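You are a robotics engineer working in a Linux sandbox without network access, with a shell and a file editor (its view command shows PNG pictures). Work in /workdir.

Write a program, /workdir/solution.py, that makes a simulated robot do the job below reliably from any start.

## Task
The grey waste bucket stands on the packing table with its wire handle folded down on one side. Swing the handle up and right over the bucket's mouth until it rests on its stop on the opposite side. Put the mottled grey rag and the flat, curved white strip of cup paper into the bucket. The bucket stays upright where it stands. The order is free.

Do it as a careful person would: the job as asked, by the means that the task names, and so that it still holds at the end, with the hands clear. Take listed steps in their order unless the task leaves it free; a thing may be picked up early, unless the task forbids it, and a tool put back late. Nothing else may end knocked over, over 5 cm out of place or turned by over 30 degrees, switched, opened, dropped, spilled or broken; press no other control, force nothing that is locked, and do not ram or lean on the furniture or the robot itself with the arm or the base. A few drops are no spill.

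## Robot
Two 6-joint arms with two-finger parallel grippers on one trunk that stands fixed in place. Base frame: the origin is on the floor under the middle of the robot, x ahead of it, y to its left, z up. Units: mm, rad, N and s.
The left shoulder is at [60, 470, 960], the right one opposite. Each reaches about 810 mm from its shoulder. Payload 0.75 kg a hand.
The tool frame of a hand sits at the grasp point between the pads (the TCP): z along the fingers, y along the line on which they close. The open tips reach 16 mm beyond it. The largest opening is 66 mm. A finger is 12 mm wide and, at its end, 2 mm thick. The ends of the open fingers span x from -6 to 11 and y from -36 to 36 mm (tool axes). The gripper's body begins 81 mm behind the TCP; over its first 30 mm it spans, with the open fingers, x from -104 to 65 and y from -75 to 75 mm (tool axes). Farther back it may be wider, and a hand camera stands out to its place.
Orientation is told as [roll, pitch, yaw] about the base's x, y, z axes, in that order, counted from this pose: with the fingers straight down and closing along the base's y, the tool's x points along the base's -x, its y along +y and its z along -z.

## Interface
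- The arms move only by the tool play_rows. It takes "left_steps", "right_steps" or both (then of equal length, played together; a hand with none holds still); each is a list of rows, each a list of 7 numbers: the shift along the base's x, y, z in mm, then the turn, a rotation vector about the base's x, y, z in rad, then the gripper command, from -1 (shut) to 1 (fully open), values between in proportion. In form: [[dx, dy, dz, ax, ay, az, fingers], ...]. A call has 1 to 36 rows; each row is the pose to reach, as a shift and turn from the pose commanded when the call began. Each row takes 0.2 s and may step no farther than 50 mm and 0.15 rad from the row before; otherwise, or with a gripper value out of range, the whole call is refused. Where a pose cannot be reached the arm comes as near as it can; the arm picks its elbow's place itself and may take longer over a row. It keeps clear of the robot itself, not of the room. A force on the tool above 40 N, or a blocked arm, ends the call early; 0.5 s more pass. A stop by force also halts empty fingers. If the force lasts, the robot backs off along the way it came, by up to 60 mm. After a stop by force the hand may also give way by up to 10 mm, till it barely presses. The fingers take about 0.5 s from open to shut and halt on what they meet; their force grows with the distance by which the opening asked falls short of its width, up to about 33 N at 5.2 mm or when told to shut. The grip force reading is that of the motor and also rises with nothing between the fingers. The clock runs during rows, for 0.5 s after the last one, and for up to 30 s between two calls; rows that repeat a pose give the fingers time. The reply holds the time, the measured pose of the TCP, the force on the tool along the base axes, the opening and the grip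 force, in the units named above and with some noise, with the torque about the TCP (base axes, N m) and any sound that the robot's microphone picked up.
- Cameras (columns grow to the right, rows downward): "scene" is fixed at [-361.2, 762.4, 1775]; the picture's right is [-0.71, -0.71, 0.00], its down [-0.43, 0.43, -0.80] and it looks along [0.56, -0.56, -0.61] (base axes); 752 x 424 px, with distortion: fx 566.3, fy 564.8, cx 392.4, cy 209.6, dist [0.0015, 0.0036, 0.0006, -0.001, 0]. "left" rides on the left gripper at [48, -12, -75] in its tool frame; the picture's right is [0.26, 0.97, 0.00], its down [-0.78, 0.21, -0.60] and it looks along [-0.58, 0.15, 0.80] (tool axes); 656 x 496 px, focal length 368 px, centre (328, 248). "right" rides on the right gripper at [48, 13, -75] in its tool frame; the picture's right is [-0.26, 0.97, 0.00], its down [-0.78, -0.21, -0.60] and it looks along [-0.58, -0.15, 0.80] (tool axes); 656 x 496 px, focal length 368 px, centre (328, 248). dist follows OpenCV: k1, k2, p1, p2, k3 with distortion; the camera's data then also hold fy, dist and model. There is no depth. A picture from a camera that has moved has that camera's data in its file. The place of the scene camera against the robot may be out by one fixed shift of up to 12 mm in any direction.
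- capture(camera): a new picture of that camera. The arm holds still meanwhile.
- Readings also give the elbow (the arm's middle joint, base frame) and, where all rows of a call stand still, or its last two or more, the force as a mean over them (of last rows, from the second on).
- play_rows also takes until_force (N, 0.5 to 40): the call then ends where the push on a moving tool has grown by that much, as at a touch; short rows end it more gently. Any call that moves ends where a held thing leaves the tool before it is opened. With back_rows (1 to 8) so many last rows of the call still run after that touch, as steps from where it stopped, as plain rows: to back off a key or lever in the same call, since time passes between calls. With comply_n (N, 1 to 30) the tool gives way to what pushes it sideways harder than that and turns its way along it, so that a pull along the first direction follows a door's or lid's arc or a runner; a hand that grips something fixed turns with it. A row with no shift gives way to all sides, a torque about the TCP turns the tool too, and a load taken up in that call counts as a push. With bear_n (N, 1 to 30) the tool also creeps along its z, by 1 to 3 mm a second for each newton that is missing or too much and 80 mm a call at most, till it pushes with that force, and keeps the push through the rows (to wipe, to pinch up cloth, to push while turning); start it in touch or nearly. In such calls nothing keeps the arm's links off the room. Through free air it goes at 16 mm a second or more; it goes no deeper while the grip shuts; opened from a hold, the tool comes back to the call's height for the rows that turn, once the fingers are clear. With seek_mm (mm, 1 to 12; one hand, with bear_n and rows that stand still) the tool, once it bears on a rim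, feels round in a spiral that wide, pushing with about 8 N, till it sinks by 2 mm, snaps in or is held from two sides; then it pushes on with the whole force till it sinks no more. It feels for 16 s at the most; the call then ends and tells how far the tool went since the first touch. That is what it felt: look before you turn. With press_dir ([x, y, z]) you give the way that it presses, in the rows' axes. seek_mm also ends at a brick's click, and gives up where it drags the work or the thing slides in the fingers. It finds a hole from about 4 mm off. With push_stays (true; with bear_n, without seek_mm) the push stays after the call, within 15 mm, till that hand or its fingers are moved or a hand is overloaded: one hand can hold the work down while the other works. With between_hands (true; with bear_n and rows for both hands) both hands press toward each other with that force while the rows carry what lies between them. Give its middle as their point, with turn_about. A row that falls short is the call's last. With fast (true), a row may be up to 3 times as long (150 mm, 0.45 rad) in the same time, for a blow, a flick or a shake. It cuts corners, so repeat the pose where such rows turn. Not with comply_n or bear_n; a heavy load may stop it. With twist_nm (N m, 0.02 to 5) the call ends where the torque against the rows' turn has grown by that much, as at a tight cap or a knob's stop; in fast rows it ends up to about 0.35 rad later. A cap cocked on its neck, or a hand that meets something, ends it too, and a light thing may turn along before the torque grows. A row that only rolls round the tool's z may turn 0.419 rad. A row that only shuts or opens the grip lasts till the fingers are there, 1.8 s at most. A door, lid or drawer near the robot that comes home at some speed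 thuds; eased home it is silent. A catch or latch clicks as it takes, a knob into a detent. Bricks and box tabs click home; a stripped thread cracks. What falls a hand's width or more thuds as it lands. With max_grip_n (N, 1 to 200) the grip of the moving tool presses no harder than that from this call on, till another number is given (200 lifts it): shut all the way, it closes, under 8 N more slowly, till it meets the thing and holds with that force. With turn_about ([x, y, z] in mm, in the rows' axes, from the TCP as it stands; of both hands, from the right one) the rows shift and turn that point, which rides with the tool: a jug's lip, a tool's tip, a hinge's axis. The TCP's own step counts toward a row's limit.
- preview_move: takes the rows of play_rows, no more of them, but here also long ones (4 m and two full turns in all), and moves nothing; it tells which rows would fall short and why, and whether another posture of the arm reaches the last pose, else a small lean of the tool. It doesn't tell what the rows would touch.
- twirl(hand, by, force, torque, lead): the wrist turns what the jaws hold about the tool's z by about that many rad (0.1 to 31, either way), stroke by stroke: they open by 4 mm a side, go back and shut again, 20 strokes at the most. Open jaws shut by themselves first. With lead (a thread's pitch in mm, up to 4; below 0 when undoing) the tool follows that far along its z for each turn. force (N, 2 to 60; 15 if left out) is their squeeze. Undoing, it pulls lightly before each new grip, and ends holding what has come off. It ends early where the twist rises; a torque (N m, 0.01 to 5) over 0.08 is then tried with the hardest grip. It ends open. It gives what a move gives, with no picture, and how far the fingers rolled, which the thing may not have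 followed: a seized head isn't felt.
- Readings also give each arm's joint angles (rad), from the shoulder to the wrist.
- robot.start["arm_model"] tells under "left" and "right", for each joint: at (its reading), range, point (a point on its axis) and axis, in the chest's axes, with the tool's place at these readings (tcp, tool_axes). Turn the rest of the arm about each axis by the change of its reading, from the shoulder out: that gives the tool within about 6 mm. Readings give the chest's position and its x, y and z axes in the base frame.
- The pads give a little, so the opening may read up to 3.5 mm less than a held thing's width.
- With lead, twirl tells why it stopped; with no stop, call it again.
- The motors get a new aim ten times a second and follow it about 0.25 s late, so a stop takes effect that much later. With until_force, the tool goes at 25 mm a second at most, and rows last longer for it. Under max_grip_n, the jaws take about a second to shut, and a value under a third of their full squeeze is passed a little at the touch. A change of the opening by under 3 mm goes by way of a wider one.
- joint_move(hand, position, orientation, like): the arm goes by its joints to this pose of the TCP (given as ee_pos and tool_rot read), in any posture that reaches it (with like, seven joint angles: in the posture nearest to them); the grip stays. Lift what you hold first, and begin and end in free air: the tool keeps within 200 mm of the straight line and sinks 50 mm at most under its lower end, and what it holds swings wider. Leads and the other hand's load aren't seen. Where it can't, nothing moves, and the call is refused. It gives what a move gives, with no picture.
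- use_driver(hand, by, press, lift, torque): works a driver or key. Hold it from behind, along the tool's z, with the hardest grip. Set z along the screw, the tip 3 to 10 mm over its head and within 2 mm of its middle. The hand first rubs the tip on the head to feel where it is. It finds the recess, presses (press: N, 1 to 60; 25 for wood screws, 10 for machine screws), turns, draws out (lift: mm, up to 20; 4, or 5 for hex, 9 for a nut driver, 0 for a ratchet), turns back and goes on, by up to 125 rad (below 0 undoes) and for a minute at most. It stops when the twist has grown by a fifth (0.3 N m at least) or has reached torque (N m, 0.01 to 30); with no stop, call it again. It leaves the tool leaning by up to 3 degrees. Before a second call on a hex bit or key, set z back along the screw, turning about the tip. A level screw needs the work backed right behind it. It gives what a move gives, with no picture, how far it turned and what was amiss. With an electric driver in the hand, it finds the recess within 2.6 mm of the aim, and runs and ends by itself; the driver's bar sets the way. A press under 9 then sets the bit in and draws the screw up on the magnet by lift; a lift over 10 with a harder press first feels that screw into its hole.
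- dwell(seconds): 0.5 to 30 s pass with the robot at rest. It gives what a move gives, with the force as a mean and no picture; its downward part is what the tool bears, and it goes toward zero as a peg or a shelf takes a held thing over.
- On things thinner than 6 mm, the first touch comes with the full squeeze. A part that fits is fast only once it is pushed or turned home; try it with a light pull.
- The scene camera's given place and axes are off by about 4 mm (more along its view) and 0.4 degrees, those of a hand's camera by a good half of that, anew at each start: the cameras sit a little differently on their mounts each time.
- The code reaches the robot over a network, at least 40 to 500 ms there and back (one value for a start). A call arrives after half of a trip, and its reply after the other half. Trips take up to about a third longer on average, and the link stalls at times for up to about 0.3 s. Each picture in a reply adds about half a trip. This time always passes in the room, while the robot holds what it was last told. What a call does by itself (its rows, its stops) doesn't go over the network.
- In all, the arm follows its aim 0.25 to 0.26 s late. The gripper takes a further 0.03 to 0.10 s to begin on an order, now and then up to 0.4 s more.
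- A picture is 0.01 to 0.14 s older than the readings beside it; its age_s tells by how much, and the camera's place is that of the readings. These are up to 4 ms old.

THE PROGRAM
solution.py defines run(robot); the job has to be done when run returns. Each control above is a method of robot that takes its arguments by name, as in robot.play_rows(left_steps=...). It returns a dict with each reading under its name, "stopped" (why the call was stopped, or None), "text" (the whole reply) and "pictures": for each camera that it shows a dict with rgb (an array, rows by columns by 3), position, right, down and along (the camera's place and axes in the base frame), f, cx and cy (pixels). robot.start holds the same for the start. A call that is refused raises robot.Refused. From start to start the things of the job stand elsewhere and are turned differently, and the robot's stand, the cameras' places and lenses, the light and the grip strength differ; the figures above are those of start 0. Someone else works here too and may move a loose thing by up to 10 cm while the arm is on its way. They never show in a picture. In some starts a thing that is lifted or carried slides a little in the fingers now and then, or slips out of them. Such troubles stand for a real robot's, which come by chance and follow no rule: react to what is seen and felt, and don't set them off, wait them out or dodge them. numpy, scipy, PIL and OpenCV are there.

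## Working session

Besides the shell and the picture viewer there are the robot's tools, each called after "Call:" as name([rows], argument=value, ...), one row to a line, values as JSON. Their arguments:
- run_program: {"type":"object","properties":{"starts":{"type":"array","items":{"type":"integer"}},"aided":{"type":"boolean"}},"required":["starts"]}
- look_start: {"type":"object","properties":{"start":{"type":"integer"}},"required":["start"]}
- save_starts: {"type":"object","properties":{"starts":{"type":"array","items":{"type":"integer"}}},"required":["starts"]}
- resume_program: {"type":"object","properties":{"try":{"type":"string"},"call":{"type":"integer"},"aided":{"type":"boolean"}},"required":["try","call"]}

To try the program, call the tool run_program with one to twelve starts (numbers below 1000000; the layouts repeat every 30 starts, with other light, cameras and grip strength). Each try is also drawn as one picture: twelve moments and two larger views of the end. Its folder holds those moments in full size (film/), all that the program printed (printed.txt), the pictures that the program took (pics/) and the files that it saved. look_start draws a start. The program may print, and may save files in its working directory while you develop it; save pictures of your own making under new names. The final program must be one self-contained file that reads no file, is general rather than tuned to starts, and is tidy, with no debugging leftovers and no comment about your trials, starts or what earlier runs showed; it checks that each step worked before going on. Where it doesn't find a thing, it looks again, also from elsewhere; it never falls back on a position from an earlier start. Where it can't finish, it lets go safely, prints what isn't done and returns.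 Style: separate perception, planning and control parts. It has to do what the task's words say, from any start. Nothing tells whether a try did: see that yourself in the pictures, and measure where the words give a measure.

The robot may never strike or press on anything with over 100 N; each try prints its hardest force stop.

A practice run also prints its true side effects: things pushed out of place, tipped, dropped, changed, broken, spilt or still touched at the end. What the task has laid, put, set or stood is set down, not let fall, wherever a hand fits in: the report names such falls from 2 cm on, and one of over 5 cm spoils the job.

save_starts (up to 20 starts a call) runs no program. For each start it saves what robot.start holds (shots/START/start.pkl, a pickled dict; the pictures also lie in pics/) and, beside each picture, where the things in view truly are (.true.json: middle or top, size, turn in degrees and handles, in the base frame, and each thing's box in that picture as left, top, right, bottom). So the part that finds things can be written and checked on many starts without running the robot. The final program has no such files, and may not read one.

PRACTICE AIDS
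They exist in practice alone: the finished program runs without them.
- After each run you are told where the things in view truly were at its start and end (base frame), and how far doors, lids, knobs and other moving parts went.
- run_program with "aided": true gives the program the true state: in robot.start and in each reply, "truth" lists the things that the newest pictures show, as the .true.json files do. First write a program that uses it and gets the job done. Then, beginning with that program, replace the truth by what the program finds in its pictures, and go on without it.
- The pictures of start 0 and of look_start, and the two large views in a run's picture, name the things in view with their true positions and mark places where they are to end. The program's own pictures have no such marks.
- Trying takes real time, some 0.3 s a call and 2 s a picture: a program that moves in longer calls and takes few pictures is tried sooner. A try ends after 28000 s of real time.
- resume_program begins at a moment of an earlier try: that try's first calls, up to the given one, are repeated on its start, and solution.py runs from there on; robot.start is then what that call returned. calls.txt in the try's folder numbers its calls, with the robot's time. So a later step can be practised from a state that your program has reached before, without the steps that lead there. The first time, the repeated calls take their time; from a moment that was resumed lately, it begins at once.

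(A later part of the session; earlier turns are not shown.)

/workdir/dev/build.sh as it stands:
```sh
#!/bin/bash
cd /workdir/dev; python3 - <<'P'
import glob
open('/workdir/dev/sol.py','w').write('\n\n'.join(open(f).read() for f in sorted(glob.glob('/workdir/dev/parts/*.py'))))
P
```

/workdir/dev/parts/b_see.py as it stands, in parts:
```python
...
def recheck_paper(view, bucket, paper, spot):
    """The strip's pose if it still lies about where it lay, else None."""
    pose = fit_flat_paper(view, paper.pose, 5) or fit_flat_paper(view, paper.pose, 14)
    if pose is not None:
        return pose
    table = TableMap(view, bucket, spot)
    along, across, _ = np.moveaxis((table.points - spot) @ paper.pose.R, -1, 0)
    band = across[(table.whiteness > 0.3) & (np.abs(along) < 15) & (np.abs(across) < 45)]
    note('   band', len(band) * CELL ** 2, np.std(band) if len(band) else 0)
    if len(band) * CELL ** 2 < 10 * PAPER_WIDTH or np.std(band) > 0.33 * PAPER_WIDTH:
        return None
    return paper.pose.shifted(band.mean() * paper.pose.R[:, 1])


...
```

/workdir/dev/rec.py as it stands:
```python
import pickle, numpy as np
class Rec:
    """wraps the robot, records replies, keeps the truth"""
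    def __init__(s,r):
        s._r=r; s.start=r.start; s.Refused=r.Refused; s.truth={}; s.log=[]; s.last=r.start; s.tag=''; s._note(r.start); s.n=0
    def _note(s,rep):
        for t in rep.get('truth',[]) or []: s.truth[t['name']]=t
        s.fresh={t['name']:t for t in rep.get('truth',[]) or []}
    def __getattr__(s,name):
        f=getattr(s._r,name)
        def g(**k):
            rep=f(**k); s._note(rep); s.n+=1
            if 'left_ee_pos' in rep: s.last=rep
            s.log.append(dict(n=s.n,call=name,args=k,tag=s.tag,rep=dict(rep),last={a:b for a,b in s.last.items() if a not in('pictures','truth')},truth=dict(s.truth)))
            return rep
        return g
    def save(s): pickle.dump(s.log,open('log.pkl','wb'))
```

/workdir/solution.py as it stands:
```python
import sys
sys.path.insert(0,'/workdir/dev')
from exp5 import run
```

```bash
cd /workdir/dev; cat parts/c_swing.py parts/d_arm.py
```

```text
# =============================================================================
# Planning
# =============================================================================

# ---- free moves -------------------------------------------------------------

CLUTTER_TOP = 905.0                      # cup stacks and the robot's own platform end below this
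SEALER_CORNER, SEALER_TOP = (440.0, 235.0), 995.0    # the sealer's lever stands beyond this x and y


HAND = np.vstack([HAND_BODY, finger_points(FULL_OPENING)])


def arm_points(side, q):
    """Points on the hand and on the underside of the forearm."""
    elbow, wrist, tool = arm_chain(side, q)
    return np.vstack([tool.place(HAND), np.linspace(elbow, wrist, 8) - 40 * Z])


def room_to_bucket(points, bucket, top_radius=HANDLE_REACH):
    """How far the points stay from the bucket, taken as solid."""
    local = bucket.local(points)
    radius = np.interp(local[..., 2], (TABLE_Z - HINGE_Z, -50, -25), (FLOOR[0] + 2, RIM_INNER, top_radius))
    return np.maximum(np.hypot(local[..., 0], local[..., 1]) - radius, local[..., 2] - RIM_TOP).min(-1)


def room_to_wall(points, bucket):
    """How far the points stay from the hollow bucket's wall, floor and handle."""
    local = bucket.local(points)
    radius, height = np.hypot(local[:, 0], local[:, 1]), local[:, 2]
    inner = np.interp(height, (FLOOR[1], 0), (FLOOR[0], RIM_INNER - 4))
    return min(np.max([inner - radius, radius - HANDLE_REACH, height - RIM_TOP], axis=0).min(), height.min() - FLOOR[1])


def room_to_sealer(points):
    return np.max([SEALER_CORNER[0] - points[:, 0], SEALER_CORNER[1] - points[:, 1],
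                   points[:, 2] - SEALER_TOP], axis=0).min()


def room_in_air(side, q, bucket):
    points = arm_points(side, q)
    if bucket is None:
        return points[:, 2].min() - HINGE_Z - RIM_TOP
    return min(room_to_bucket(points, bucket), room_to_sealer(points),
               points[:, 2].min() - CLUTTER_TOP)


def route(side, start, goal, bucket):
    """Postures that lead from start to goal through free air, or None."""
    need = min(25.0, room_in_air(side, start, bucket) - 3, room_in_air(side, goal, bucket) - 3)

    def free(a, b):
        steps = np.linspace(a, b, 3 + int(np.abs(b - a).max() / 0.08))
        return all(room_in_air(side, q, bucket) > need for q in steps)

    if free(start, goal):
        return [goal]
    rng = np.random.default_rng(0)
    for attempt in range(400):
        via = (start + goal) / 2 + rng.normal(size=6) * (0.1 + attempt / 300) - [0, 0.25, 0, 0, 0, 0]
        if joint_room(via) > 0.1 and abs(via[4]) > 0.2 and room_in_air(side, via, bucket) > 25 \
                and free(start, via) and free(via, goal):
            return [via, goal]
    return None


def nearest_posture(side, pose, near):
    return min(postures(side, pose), key=lambda q: np.abs(q - near).max(), default=None)


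def track(side, poses, q):
    """The postures through these poses from q on, or None if the arm cannot follow them."""
    path = []
    for pose in poses:
        following = nearest_posture(side, pose, q)
        if following is None or np.abs(following - q).max() > 0.9:
            return None
        q = following
        path.append(q)


def ease(path):
    """How far a path stays from joint limits, a straight wrist and a straight elbow."""
    return min(min(map(joint_room, path)), np.abs(path[:, 4]).min() - 0.1, path[:, 2].min() - 0.4)


def plan_look(side, spot, distance, bucket, near, tried=(), least_lean=0.0):
    """A posture from which the hand's camera looks down on the spot, unlike those tried; or None."""
    away = spot - SHOULDER[side]
    heading = np.arctan2(away[1], away[0])
    frame, found = axes_from(GAZE[side], Y).T, []
    for lean, roll in itertools.product(np.arange(least_lean, 0.85, 0.07), np.arange(0, 6.2, np.pi / 10)):
        sight = np.sin(lean) * level(heading) - np.cos(lean) * Z
        axes = axes_from(sight, level(heading + roll)) @ frame
        for q in postures(side, Pose(spot - distance * sight - axes @ EYE[side], axes)):
            if q[4] > 0 and ease(q[None]) > 0.15 and room_in_air(side, q, bucket) > 45:
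                likeness = sum(max(0, 1.1 - np.abs(q - other).max()) for other in tried)
                found.append((lean + 0.03 * np.abs(q - near).sum() + likeness, q))
    return min(found, key=lambda choice: choice[0])[1] if found else None


# ---- the swing of the handle ------------------------------------------------
# The open fingers serve as a loose fork round the wire, so that the arm cannot
# drag the light bucket. The lower pad is a ramp that slopes down to the wall.

RAMP = np.radians(26)
# Stations of the lower fingertip, as (radius, height) in the bucket's frame.
HOVER, CLOSE_BY = (190, 60), (170, -8)
UNDER_WIRE = ((147, -35), (144, -27), (142, -19))
PAST_RIM = ((141, -13), (141, -7), (141, -1), (141, 5), (141, 11), (140.5, 17), (139.5, 23), (135, 29))
DOWN_TO_STOP = ((120, 43), (129, 36), (138, 29), (147, 25), (165, 27))
CARRY = np.radians(np.r_[24:70:2, 70:139:3])


class Scoop:
    """Tool poses, in the bucket's frame, that bring the lower fingertip under the wire."""

    def __init__(self, bearing, heading, lower, ramp):
        self.out = level(bearing)
        self.slant = abs(wrap(heading - bearing - np.pi))
        normal = np.cos(ramp) * Z - np.sin(ramp) * self.out
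        forward = level(heading) - Z * (level(heading) @ normal) / normal[2]
        self.axes = axes_from(forward, -lower * normal)
        self.tip = np.array([TIP_X[0], lower * FULL_OPENING / 2, TIP_Z])    # its innermost corner

    def spot(self, radius, height):
        return self.out * radius + Z * height

    def pose(self, radius, height):
        return Pose(self.spot(radius, height) - self.axes @ self.tip, self.axes)


class Swing:
    """One way of cranking the handle over: the tool points along the hinge line, its camera outermost."""

    def __init__(self, hinge, along, veer, ramp):
        self.hinge, self.along = hinge, along               # hinge: the sign of its y
        headings = -hinge * np.pi / 2 + np.array(veer)
        self.lift = Scoop(hinge * (np.pi / 2 - along[0]), headings[0], -hinge, RAMP)
        self.land = Scoop(hinge * (np.pi / 2 + along[1]), headings[1], hinge, ramp)
        self.upright = axes_from(np.cos(0.55) * level(headings.mean()) - np.sin(0.55) * Z, -hinge * X)

    def carry(self, swing):
        """The tool pose and the opening with the handle at this swing.

        The wire is let deep into the fork only as its weight comes off the pad.
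        """
        def by_angle(degrees, values):
            return np.interp(np.degrees(swing), degrees, values)

        along = by_angle((70, 110), self.along)
        wire = handle_point(swing, along if self.hinge < 0 else np.pi - along)
        end = self.lift if swing < np.pi / 2 else self.land
        axes = Pose(wire, self.upright).toward(Pose(wire, end.axes), by_angle((42, 90, 138), (1, 0, 1))).R
        opening = by_angle((45, 75, 110, 135), (FULL_OPENING, 34, 34, FULL_OPENING))
        inward = unit(axes[:, 1] * (wire @ axes[:, 1]) - wire)
        depth = by_angle((21, 45, 63, 86, 105, 138), (8.5, 11.5, 14, 28, 28, 21))
        across = -self.hinge * (opening / 2 - 2) * by_angle((70, 110), (1, -1))
        return Pose(wire + depth * inward - axes @ [TIP_X[0], across, TIP_Z], axes), opening

    def outline(self):
        return ([self.lift.pose(*s) for s in (HOVER, CLOSE_BY, UNDER_WIRE[0], PAST_RIM[2], PAST_RIM[-1])]
                + [self.carry(s)[0] for s in np.radians(np.arange(42, 139, 12))]
                + [self.land.pose(*s) for s in (DOWN_TO_STOP[1], DOWN_TO_STOP[-1], HOVER)])


def plan_swings(bucket):
    """Feasible (side, swing, first posture) choices, the best first."""
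    found = []
    veers = [v for v in itertools.product(np.radians(np.arange(-32, 33, 8)), repeat=2) if abs(v[0] - v[1]) < 0.5]
    alongs = np.radians([(40, 40), (52, 40), (40, 52), (52, 52)])
    for hinge, along, veer, ramp in itertools.product((-1, 1), alongs, veers, (RAMP, 1.5 * RAMP)):
        swing = Swing(hinge, along, veer, ramp)
        if swing.lift.slant > np.radians(61) or swing.land.slant > np.radians(69):
            continue
        poses = [bucket @ pose for pose in swing.outline()]
        body = np.vstack([pose.place(HAND_BODY) for pose in poses])
        room = room_to_bucket(body, bucket, RIM_OUTER)
        if room < 14 or room_to_sealer(body) < 0:
            continue
        for side in SIDES:
            for q in postures(side, poses[0]):
                path = track(side, poses, q)
                if path is not None:
                    merit = (min(ease(path), 0.3) + 0.005 * min(room, 26) - 0.12 * swing.lift.slant
                             - 0.04 * swing.land.slant - 0.05 * abs(veer[0] - veer[1]) + 0.15 * along.sum())
                    found.append((merit, side, swing, q))
    return [choice[1:] for choice in sorted(found, key=lambda choice: -choice[0])]


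# ---- picking from the table -------------------------------------------------
# A hold is (spot on the table, heading of the line on which the fingers close, cost).

APPROACH = 185.0                         # the hand comes in and leaves along its fingers by this much


def rag_holds(rag):
    depth = cv2.distanceTransform(ndimage.binary_fill_holes(rag.mask).astype(np.uint8), cv2.DIST_L2, 5) * CELL
    spots, depth = rag.table.points[::6, ::6], depth[::6, ::6]
    usable = depth >= min(16, 0.6 * depth.max())
    costs = 0.35 * np.linalg.norm(spots - rag.pose.p, axis=-1) + 1.5 * np.maximum(0, 30 - depth)
    return [(spot, heading, cost)
            for spot, cost in zip(spots[usable], costs[usable]) for heading in np.arange(0, 6.2, np.pi / 8)]


def paper_holds(paper):
    """The fingers must close across the strip, where they catch its edges and fold it."""
    across = np.arctan2(paper.pose.R[1, 1], paper.pose.R[0, 1])
    return [(paper.pose.place(paper_point(angle)), across - angle + flip, 50 * abs(angle) + 150 * angle ** 2)
            for angle in np.linspace(-0.3, 0.3, 11) for flip in (0, np.pi)]


def backed(pose, distance):
    return pose.shifted(-distance * pose.R[:, 2])


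def plan_pick(side, holds, lying, bucket):
    """The tool pose, tips on the table, that keeps farthest from all else; with the posture above it. Or None."""
    clutter = lying.table.clutter_distance(lying.mask)
    swept = np.vstack([HAND - [0, 0, back] for back in (0, 60, 120)])
    choices = []
    for (spot, heading, cost), tilt in itertools.product(holds, 0.225 * np.arange(-3, 4)):
        axes = about_z(heading - np.pi / 2) @ about_y(tilt) @ DOWN
        lowest = max(TIP_X, key=lambda x: -x * axes[2, 0]) if tilt else np.mean(TIP_X)
        pose = Pose(spot - axes @ [lowest, 0, TIP_Z], axes)
        points = pose.place(swept)
        low = points[points[:, 2] < CLUTTER_TOP + 15]
        room = min(ndimage.map_coordinates(clutter, lying.table.cells(low).T, order=0, mode="nearest").min(),
                   low[:, 0].min() - PLATFORM_EDGE, room_to_bucket(points, bucket), room_to_sealer(points) + 15)
        if room > 12 and pose.place(HAND_BODY)[:, 2].min() > TABLE_Z + 25:
            choices.append((min(room, 50) - cost - 45 * abs(tilt) + 3 * axes[1, 1], pose))
    for _, pose in sorted(choices, key=lambda choice: -choice[0]):
        for q in postures(side, backed(pose, APPROACH)):
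            path = track(side, [backed(pose, back) for back in (APPROACH, 90, 0)], q)
            if q[4] > 0 and path is not None and ease(path) > 0.12 and room_in_air(side, q, bucket) > 10:
                return pose, q
    return None


# ---- laying a thing into the bucket -----------------------------------------

def room_inside(side, q, bucket):
    elbow, wrist, tool = arm_chain(side, q)
    return min(room_to_wall(tool.place(HAND), bucket), room_to_wall(np.linspace(elbow, wrist, 12), bucket) - 38)


def plan_stow(side, bucket, near, hang, stray):
    """Tool poses from above the mouth down to the deepest safe one, with the first posture; or None.

    The thing hangs down by hang, and may be let go up to stray off the bucket's axis.
    """
    away = bucket.p - SHOULDER[side]
    heading = np.arctan2(away[1], away[0])
    entry_height, found = RIM_TOP + hang + 15, []
    for tilt, roll, short in itertools.product(np.arange(0, 1.1, 0.13), np.arange(-2.8, 2.9, 0.35),
                                               np.linspace(-0.6, 1, 5) * stray):
        axes = about_z(heading) @ about_y(-tilt) @ DOWN @ about_z(roll)
        if abs(axes[2, 1]) > 0.55:                       # the thing would stay on the lower finger
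            continue
        entry = Pose(bucket.p + entry_height * Z - stray * level(heading), axes)
        q = nearest_posture(side, entry, near)
        if q is None or q[4] < 0 or ease(q[None]) < 0.1:
            continue
        poses, last = [entry], q
        for height in np.arange(RIM_TOP + 60, FLOOR[1] + 0.6 * hang, -12):
            pose = Pose(bucket.p + height * Z - short * level(heading), axes)
            last = nearest_posture(side, pose, last)
            if last is None or ease(last[None]) < 0.1 or room_inside(side, last, bucket) < 24:
                break
            poses.append(pose)
        if len(poses) > 1:
            found.append((poses[-1].p[2] + 0.3 * abs(short) + 25 * tilt + 4 * np.abs(q - near).sum(), poses, q))
    return min(found, key=lambda choice: choice[0])[1:] if found else None
# =============================================================================
# Control
# =============================================================================


class Setback(Exception):
    """A step did not work out."""


class Stop(Setback):
    """The robot ended a move early."""


class Slip(Stop):
    """The fingers felt their load go; it may only have shifted or folded."""


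JOINT_PLAY = np.array([6, 38, 16, 5, 7, 5]) * 1e-3    # how far an aim must reverse before its joint follows
EMPTY_OPENING = 0.65                                  # shut fingers read less than this with nothing between them


class Arm:
    """One arm. It corrects its readings by what it has seen, and leads each joint by that joint's lag."""

    def __init__(self, robot, side, calibration):
        self.robot, self.side, self.calibration = robot, side, calibration
        self.reading = robot.start
        self.aim = self.angles()                 # what the motors were last told
        self.sense = np.zeros(6)                 # the way in which each joint was last driven
        self.opening = FULL_OPENING
        self.finger_shifts = []
        self.parked = True

    # ---- sensing

    def read(self, name):
        return self.reading[f"{self.side}_{name}"]

    def read_pose(self):
        return Pose(np.array(self.read("ee_pos"), float),
                    Rotation.from_euler("xyz", self.read("tool_rot")).as_matrix() @ DOWN)

    def angles(self):
        coarse = np.delete(self.read("joint angles"), 2) * JOINT_SIGN[self.side]
        fine = nearest_posture(self.side, self.read_pose(), coarse)
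        return fine if fine is not None and np.abs(fine - coarse).max() < 0.01 else coarse

    def posture(self):
        return self.angles() + self.calibration.offsets[self.side]

    def pose(self):
        return tool_pose(self.side, self.posture())

    def look(self):
        """A view from the open hand. Its fingers show how the camera really sits on it."""
        picture = self.robot.capture(camera=self.side)["pictures"][self.side]
        shift = find_fingers(picture, self.read_pose()) if len(self.finger_shifts) < 7 else None
        if shift is not None:
            self.finger_shifts.append(shift)
        view = View(picture, self.side)
        mount = self.read_pose().inverse() @ view.frame
        view.frame = self.pose() @ mount.shifted(-np.median(self.finger_shifts or [np.zeros(3)], axis=0))
        return view

    def learn(self, bucket):
        """Calibrate on the bucket as just seen; gives its pose by the corrected readings."""
        seen = self.pose().inverse() @ bucket
        self.calibration.add(self.side, self.angles(), seen)
        note('   cal', self.calibration.sightings[-1].unmoved, *(np.round(o * 1000).astype(int) for o in self.calibration.offsets.values()))
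        return self.pose() @ seen

    def holds_something(self):
        if self.opening > 0:
            return False
        self.reading = self.robot.dwell(seconds=1.0)
        note('   width', self.read('opening'), self.read('grasp_force'))
        return self.read("opening") > EMPTY_OPENING

    # ---- moving

    def command(self, control, **arguments):
        try:
            self.reading = control(**arguments)
        except self.robot.Refused as refusal:
            raise Setback(f"the {self.side} arm refused a move: {refusal}") from refusal
        stop = self.reading["stopped"]
        if stop:
            note('   STOP', stop[:90], self.read('force'))
            self.aim = self.angles()
            raise (Slip if "left the tool" in stop else Stop)(f"the {self.side} arm was stopped: {stop}")

    def stops_to(self, goal, bucket):
        stops = None if goal is None else route(self.side, self.posture(), goal, bucket)
        if stops is None:
            raise Setback(f"there is no free way for the {self.side} arm")
        self.parked = False
        return stops

    def travel(self, goal, bucket):
        """Go to a posture through free air."""
        for q in self.stops_to(goal, bucket):
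            aim = np.clip(q - self.calibration.offsets[self.side], JOINT_LOW + 0.02, JOINT_HIGH - 0.02)
            before, pose = self.posture(), tool_pose(self.side, aim)
            self.command(self.robot.joint_move, hand=self.side, position=pose.p.tolist(),
                         orientation=Rotation.from_matrix(pose.R @ DOWN).as_euler("xyz").tolist(),
                         like=np.insert(aim * JOINT_SIGN[self.side], 2, 0.0).tolist())
            self.aim, self.sense = aim, np.sign(q - before)
            if np.abs(self.posture() - q).max() > 0.15:
                self.aim = self.angles()
                raise Setback(f"the {self.side} arm did not get through")

    def glide(self, goal, bucket):
        """Like travel, but slowly, for carrying."""
        for q in self.stops_to(goal, bucket):
            start, way = self.posture(), np.linalg.norm(tool_pose(self.side, q).p - self.pose().p)
            count = 2 + int(np.abs(q - start).max() / 0.09 + way / 60)
            self.follow([tool_pose(self.side, between) for between in np.linspace(start, q, count)[1:]])

    def park(self, bucket):
        if not self.parked:
            self.travel(REST, bucket)
            self.parked = True

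    def rows(self, rows, **options):
        self.command(self.robot.play_rows, **{f"{self.side}_steps": rows}, **options)

    def play(self, aims, openings):
        """Send the motors through these postures."""
        steps, last, opening = [], tool_pose(self.side, self.aim), self.opening
        origin = last
        for aim, following in zip(aims, openings):
            line = last.line_to(tool_pose(self.side, aim), 45, 0.14)
            steps += zip(line, np.linspace(opening, following, len(line) + 1)[1:])
            last, opening = line[-1], following
        for first in range(0, len(steps), 36):
            batch = steps[first:first + 36]
            self.rows([[*map(float, pose.p - origin.p), *map(float, turn_vector(pose.R @ origin.R.T)),
                        float(2 * width / FULL_OPENING - 1)] for pose, width in batch])
            origin, self.opening = batch[-1]
        self.aim = aims[-1]

    def follow(self, poses, openings=None):
        """Take the tool through these poses, with these openings of the fingers."""
        q = self.posture()
        path = track(self.side, poses, q)
        if path is None:
            raise Setback(f"a pose is out of the {self.side} arm's reach")
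        lag, aims = q - self.aim, []
        for target in path:
            moving = np.abs(target - q) > 0.0012
            sense = np.where(moving, np.sign(target - q), self.sense)
            lag = lag - (sense - self.sense) * JOINT_PLAY / 2
            q, self.sense = np.where(moving, target, q), sense
            aims.append(q - lag)
        try:
            self.play(aims, [self.opening] * len(aims) if openings is None else openings)
        except Slip:
            if self.opening == 0 and not self.holds_something():
                raise
            done = 1 + np.abs(path - self.posture()).max(1).argmin()
            if done < len(poses):
                self.follow(poses[done:], openings and openings[done:])
        if np.linalg.norm(self.pose().p - poses[-1].p) > 35:
            raise Setback(f"the {self.side} arm did not get through")

    def move(self, pose, step=15.0):
        self.follow(self.pose().line_to(pose, step))

    def creep(self, point, goal, step=4.0):
        """Bring a point of the tool to the goal by a pure shift, which spares the wrist any reversal."""
        pose = self.pose()
        self.move(pose.shifted(goal - pose.place(point)), step)

    def grip(self, opening, rows=3, **options):
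        self.opening = opening
        for _ in range(6):
            try:
                return self.rows([[0, 0, 0, 0, 0, 0, float(2 * opening / FULL_OPENING - 1)]] * rows, **options)
            except Stop:                         # paper that buckles or cloth that folds can set one off
                continue
        raise Setback(f"the {self.side} hand's fingers are blocked")

    def pinch(self):
        """Press the open fingertips lightly on the table and shut them there."""
        self.grip(FULL_OPENING, 6, bear_n=4, press_dir=[0, 0, -1])
        self.grip(0.65 * FULL_OPENING, 2)
        self.grip(0.0)
```

```bash
cd /workdir/dev; cat parts/e_job.py
```

```text
# hang: how far it dangles below the fingers; stray: how far off the bucket's axis it may be let go
Thing = namedtuple("Thing", "name find recheck in_bucket holds hang stray")
RAG = Thing("rag", find_rag, recheck_rag, rag_in_bucket, rag_holds, 140, 70)
PAPER = Thing("paper strip", find_paper, recheck_paper, paper_in_bucket, paper_holds, 70, 35)

BUCKET_SPOTS = ((450, 50), (450, -130), (450, 200), (600, 50), (320, 50))
TABLE_SPOTS = ((320, 240), (320, -240), (280, 60), (280, -60), (330, 430), (330, -400), (500, 240), (500, -200))


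class Job:
    def __init__(self, robot):
        calibration = Calibration()
        self.arms = {side: Arm(robot, side, calibration) for side in SIDES}
        self.bucket = None
        self.spout = np.pi                       # its bearing in the bucket's frame
        self.handle_touched = False
        self.last_seen = {}

    def other(self, arm):
        return self.arms[SIDES[1 - SIDES.index(arm.side)]]

    def use(self, side):
        """This arm, with the other one out of its way."""
        self.other(self.arms[side]).park(self.bucket)
        return self.arms[side]

    def look_down(self, side, spot, distance, tried):
        arm = self.use(side)
        q = plan_look(side, spot, distance, self.bucket, arm.posture(), tried)
        arm.travel(q, self.bucket)
        tried.append(q)
        return arm.look()

    def withdraw(self, arm):
        """Open the hand and draw it back along its fingers until it is in free air."""
        arm.grip(FULL_OPENING)
        for _ in range(5):
            if room_in_air(arm.side, arm.posture(), self.bucket) > 20:
                return
            arm.move(backed(arm.pose(), 40).shifted(8 * Z))

    # ---- the bucket

    def bucket_axes(self):
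        return np.eye(3) if self.bucket is None else self.bucket.R

    def note_bucket(self, arm, body):
        """Take the bucket's place from its body's pose in a view from above; gives that pose corrected."""
        body = arm.learn(body)
        self.bucket = Pose(np.array([*body.p[:2], HINGE_Z]), self.bucket_axes())
        note('over', arm.side, body.p, B=self.bucket)
        return body

    def bucket_views(self, sides):
        """Look down with these arms in turn; yields the arm, its view and the body's pose where it shows."""
        spots = itertools.cycle([np.array([*spot, HINGE_Z]) for spot in BUCKET_SPOTS])
        spot = next(spots) if self.bucket is None else self.bucket.p
        tried = {side: [] for side in SIDES}
        for side in sides:
            try:
                view = self.look_down(side, spot, 440, tried[side])
            except Setback as setback:
                note('no look', setback)
                continue
            body = search_bucket(view, self.bucket_axes())
            if body is not None:
                yield self.arms[side], view, body
            spot = next(spots) if body is None else self.bucket.p

    def find_bucket(self, sides):
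        """Look with these arms, and go on until the bucket's spout, and so its hinge line, has been seen."""
        best = 0.3
        for count, (arm, view, body) in enumerate(self.bucket_views(sides + SIDES * 4), 1):
            body, sure = find_spout(view, body)
            if sure > 0.3:
                body, _ = fit_bucket(view, body.spun(np.pi - self.spout), self.spout, doubt(0.008, 2), body.p)
            body = self.note_bucket(arm, body)
            note('   spout %.2f' % sure)
            if sure > best:
                best, self.bucket = sure, Pose(self.bucket.p, axes_from(Z, body.R[:, 1]))
            if count >= len(sides) and best > 0.3:
                return
        raise Setback("the bucket was not found")

    def sight_bucket(self, arm, spread, swings=(FIRST_STOP, LAST_STOP), touching=False):
        """Bring the bucket's pose up to date from close by; gives the view and the pose in it."""
        view = arm.look()
        pose, sure = fit_bucket(view, self.bucket, self.spout, spread, arm.pose().p, swings)
        if sure < SURE_FIT:
            wider = fit_bucket(view, self.bucket, self.spout, doubt(0.03, 14), arm.pose().p, swings)
            note('   wider %.2f %.2f' % (sure, wider[1]))
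            if wider[1] > sure + 0.08:
                pose, sure = wider
        if sure < GOOD_FIT:
            raise Setback("the bucket is not where it was")
        jump = pose.p - self.bucket.p
        self.bucket = pose if touching else arm.learn(pose)
        note('sight', '%.2f' % sure, 'jump', jump, B=self.bucket)
        return view, pose

    # ---- the handle

    def handle_rests(self, arm, stop, spread):
        """Whether the hand, hovering on that side, sees the handle on that stop."""
        view, pose = self.sight_bucket(arm, spread)
        return handle_shows(view, pose, stop)

    def scoop_handle(self, arm, scoop):
        arm.move(self.bucket @ scoop.pose(*CLOSE_BY), 8)
        self.sight_bucket(arm, doubt(0.012, 2.5), [FIRST_STOP])
        arm.move(self.bucket @ scoop.pose(*UNDER_WIRE[0]), 6)
        for station in UNDER_WIRE[1:]:
            arm.creep(scoop.tip, self.bucket.place(scoop.spot(*station)))
            self.sight_bucket(arm, doubt(0.008, 1.5), [FIRST_STOP])
        self.handle_touched = True
        for station in PAST_RIM:
            arm.creep(scoop.tip, self.bucket.place(scoop.spot(*station)), 3)
        view, pose = self.sight_bucket(arm, doubt(0.012, 2.5), [], touching=True)
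        if handle_shows(view, pose, FIRST_STOP):
            raise Setback("the wire slipped off the finger")

    def crank_handle(self, arm, swing):
        self.scoop_handle(arm, swing.lift)
        for part in np.array_split(CARRY, 4):
            poses, openings = zip(*map(swing.carry, part))
            arm.follow([self.bucket @ pose for pose in poses], openings)
        self.sight_bucket(arm, doubt(0.02, 5), [], touching=True)
        for station in DOWN_TO_STOP:
            arm.creep(swing.land.tip, self.bucket.place(swing.land.spot(*station)))
        arm.move(self.bucket @ swing.land.pose(*HOVER))

    def try_swing(self, arm, swing, q):
        arm.travel(q, self.bucket)
        if self.handle_rests(arm, FIRST_STOP, doubt(0.025, 8)):
            self.crank_handle(arm, swing)
        else:
            arm.travel(nearest_posture(arm.side, self.bucket @ swing.land.pose(*HOVER), q), self.bucket)
        if not self.handle_rests(arm, LAST_STOP, doubt(0.015, 4)):
            raise Setback("it is not on its far stop")
        if not self.handle_touched:
            self.bucket, self.spout = self.bucket.spun(np.pi), np.pi - self.spout
            raise Setback("it starts on the other side")

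    def swing_handle(self):
        sides = ("left", "left", "right", "right")
        for _ in range(6):
            self.find_bucket(sides)
            choices = plan_swings(self.bucket)
            if not choices:
                raise Setback("the handle is out of reach")
            side, swing, q = choices[0]
            note('swing', side, swing.hinge, np.degrees([*swing.along, swing.lift.slant, swing.land.slant]))
            arm, sides = self.use(side), (side,)
            try:
                return self.try_swing(arm, swing, q)
            except Setback as setback:
                print(f"Handle: {setback}.")
                self.withdraw(arm)
        raise Setback("every attempt failed")

    # ---- the rag and the paper

    def search_table(self, thing):
        """Look over the table from place after place; yields the thing wherever it shows."""
        spots = [np.array([*spot, TABLE_Z]) for spot in TABLE_SPOTS]
        if thing.name in self.last_seen:
            spots.sort(key=lambda spot: np.linalg.norm(spot - self.last_seen[thing.name]))
        for spot in spots:
            try:
                table = TableMap(self.look_down("left" if spot[1] > 0 else "right", spot, 560, []), self.bucket, spot)
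            except Setback as setback:
                note('no look', setback)
                continue
            found = {other.name: other.find(table) for other in (RAG, PAPER)}
            self.last_seen.update({name: lying.pose.p for name, lying in found.items() if lying})
            if found[thing.name]:
                yield found[thing.name]

    def choose_grasp(self, thing):
        """How the thing lies, the side of the arm for it, its grasp and the posture above that."""
        for lying in self.search_table(thing):
            for side in sorted(SIDES, key=lambda side: np.linalg.norm(SHOULDER[side] - lying.pose.p)):
                plan = plan_pick(side, thing.holds(lying), lying, self.bucket)
                if plan is not None:
                    return lying, side, *plan
            note('no room', lying.pose.p)
        raise Setback("it was not found within reach")

    def pick_up(self, arm, thing, lying, grasp, above):
        """Gives the tool pose in which the thing was grasped."""
        hold = lying.pose.inverse() @ grasp
        note('pick', thing.name, lying.pose.p, grasp.p, grasp.R[:, 2], grasp.R[:, 1])
        arm.travel(above, self.bucket)
        for back in (90, 40, 14):
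            pose = thing.recheck(arm.look(), self.bucket, lying, grasp.p)
            if pose is None:
                raise Setback("it is no longer where it lay")
            lying, grasp = lying._replace(pose=pose), pose @ hold
            arm.move(backed(grasp, back), 15 if back > 20 else 6)
        arm.creep(np.zeros(3), backed(grasp, 5).p)
        arm.pinch()
        note('   pinch', lying.pose.p, grasp.local(arm.pose().p), arm.read('opening'))
        if not arm.holds_something():
            raise Setback("the fingers missed it")
        return arm.pose()

    def carry_over(self, arm, thing):
        """Hold the thing over the bucket's mouth; gives the poses that lead down from there."""
        plan = plan_stow(arm.side, self.bucket, arm.posture(), thing.hang, thing.stray)
        if plan is None:
            raise Setback("the bucket's mouth is out of reach")
        poses, entry = plan
        arm.glide(entry, self.bucket)
        return poses

    def watch_bucket(self, carrier, thing):
        """Let the other hand see, past the carrying one, where the bucket stands now."""
        watcher = self.other(carrier)
        view = watcher.look()
        view.blank(carrier.pose().place(HAND))
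        view.blank(carrier.pose().p + box_points((-40, 40), (-40, 40), (-thing.hang, 0), (2, 2, 2)))
        body = search_bucket(view, self.bucket_axes())
        if body is None:
            raise Setback("the bucket is not where it was")
        self.note_bucket(watcher, body)

    def lay_in(self, arm, thing):
        arm.move(backed(arm.pose(), APPROACH), 20)
        pose = arm.pose()
        rise = [pose.shifted(up * Z) for up in np.arange(25, HINGE_Z + RIM_TOP + thing.hang + 40 - pose.p[2], 25)]
        while track(arm.side, rise, arm.posture()) is None:
            rise.pop()
        if rise:
            arm.follow(rise)
        self.carry_over(arm, thing)
        note('   carrying', arm.read('opening'), arm.pose().p, snap=arm)
        self.watch_bucket(arm, thing)
        poses = self.carry_over(arm, thing)
        try:
            arm.move(poses[1])
            for first in range(1, len(poses), 5):
                arm.follow(poses[first:first + 5])
                note('      lower', arm.pose().p - poses[first:first + 5][-1].p)
            note('   deep', poses[-1].p, arm.pose().p, arm.read('opening'), snap=arm)
            arm.grip(FULL_OPENING, 5)
        finally:
            passed = [pose for pose in poses[:0:-1] if pose.p[2] > arm.pose().p[2]]
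            arm.follow(passed + poses[1].line_to(poses[0], 30))

    def put_back(self, arm, grasp, above):
        arm.glide(above, self.bucket)
        arm.move(backed(grasp, 10))

    def fetch(self, thing):
        """One attempt to bring the thing from the table into the bucket."""
        lying, side, grasp, above = self.choose_grasp(thing)
        arm = self.use(side)
        watcher = self.other(arm)
        try:
            watcher.travel(plan_look(watcher.side, self.bucket.p, 500, self.bucket, REST, least_lean=0.63), self.bucket)
            grasp = self.pick_up(arm, thing, lying, grasp, above)
            self.lay_in(arm, thing)
        except Setback as setback:
            print(f"{thing.name.capitalize()}: {setback}.")
            note('   at', arm.pose().p, snap=arm)
            self.last_seen[thing.name] = arm.pose().p
            if arm.holds_something():
                self.put_back(arm, grasp, above)
            self.withdraw(arm)

    def seen_in_bucket(self, thing):
        sides = sorted(SIDES, key=lambda side: np.linalg.norm(SHOULDER[side] - self.bucket.p))
        for arm, view, body in itertools.islice(self.bucket_views(sides * 3), 2):
            self.note_bucket(arm, body)
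            if thing.in_bucket(view, body):
                return True
        return False

    def put_away(self, thing):
        if self.bucket is None:
            raise Setback("the bucket was not found")
        for _ in range(5):
            self.fetch(thing)
            if self.seen_in_bucket(thing):
                return
        raise Setback("every attempt failed")

    def clear_hands(self):
        for arm in self.arms.values():
            if not arm.parked:
                self.withdraw(arm)
                arm.park(self.bucket)


def run(robot):
    job = Job(robot)
    steps = (("swing the handle over", job.swing_handle),
             ("put the rag into the bucket", lambda: job.put_away(RAG)),
             ("put the paper strip into the bucket", lambda: job.put_away(PAPER)),
             ("take the hands away", job.clear_hands))
    for name, step in steps:
        try:
            step()
            print(f"Done: {name}.")
        except Setback as setback:
            print(f"NOT DONE: {name} ({setback}).")
```

```bash
cd /workdir/dev; sed -i 's/np.std(band) > 0.33 \* PAPER_WIDTH/np.std(band) > 0.38 * PAPER_WIDTH/' parts/b_see.py; grep -n "0.38 \* PAPER" parts/b_see.py; bash build.sh; cat stub.py; cat drive.py; cp stub.py ../solution.py; ls /workdir; ls /workdir/runs 2>/dev/null | tail -5
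```

```text
507:    if len(band) * CELL ** 2 < 10 * PAPER_WIDTH or np.std(band) > 0.38 * PAPER_WIDTH:
import sys
sys.path.insert(0,'/workdir/dev')
from drive import run
"""practice wrapper: logs calls and notes; the truth is only written beside the notes"""
import sol, numpy as np, traceback
from rec import Rec
np.set_printoptions(precision=1,suppress=True,linewidth=170)
def run(robot):
    robot=Rec(robot); out=open('o.txt','w')
    def note(*a,B=None,snap=None):
        if snap is not None: robot.tag=str(a[0]).strip(); robot.capture(camera=snap.side); robot.tag=''
        s=''; b=robot.truth.get('waste bucket')
        if b and (B is not None or snap is not None):
            s=' T %s %s/%s h%.0f'%(b['centre'][:2],b['yaw'],b['tilt'],90-robot.truth.get('waste bucket handle',{}).get('now',np.nan))
            if B is not None: s+=' err %s %.1f'%(B.p-[*b['centre'][:2],995],(np.degrees(np.arctan2(B.R[1,0],B.R[0,0]))+90-b['yaw']+180)%360-180)
        elif B is not None: s=' B %s %.1f'%(B.p,np.degrees(np.arctan2(B.R[1,0],B.R[0,0]))+90)
        print(robot.n,'%.0fs'%robot.last['time'],*a,s,file=out,flush=True)
    sol.note=note; sol.print=lambda *a:(print(*a),note('PRINT',*a))
    try: sol.run(robot)
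    except Exception: print(traceback.format_exc()[-700:]); note(traceback.format_exc())
    finally: robot.save()
dev
pics
runs
shots
solution.py
start0
v
017_start125
017_start131
018_start140
018_start141
018_start142
```

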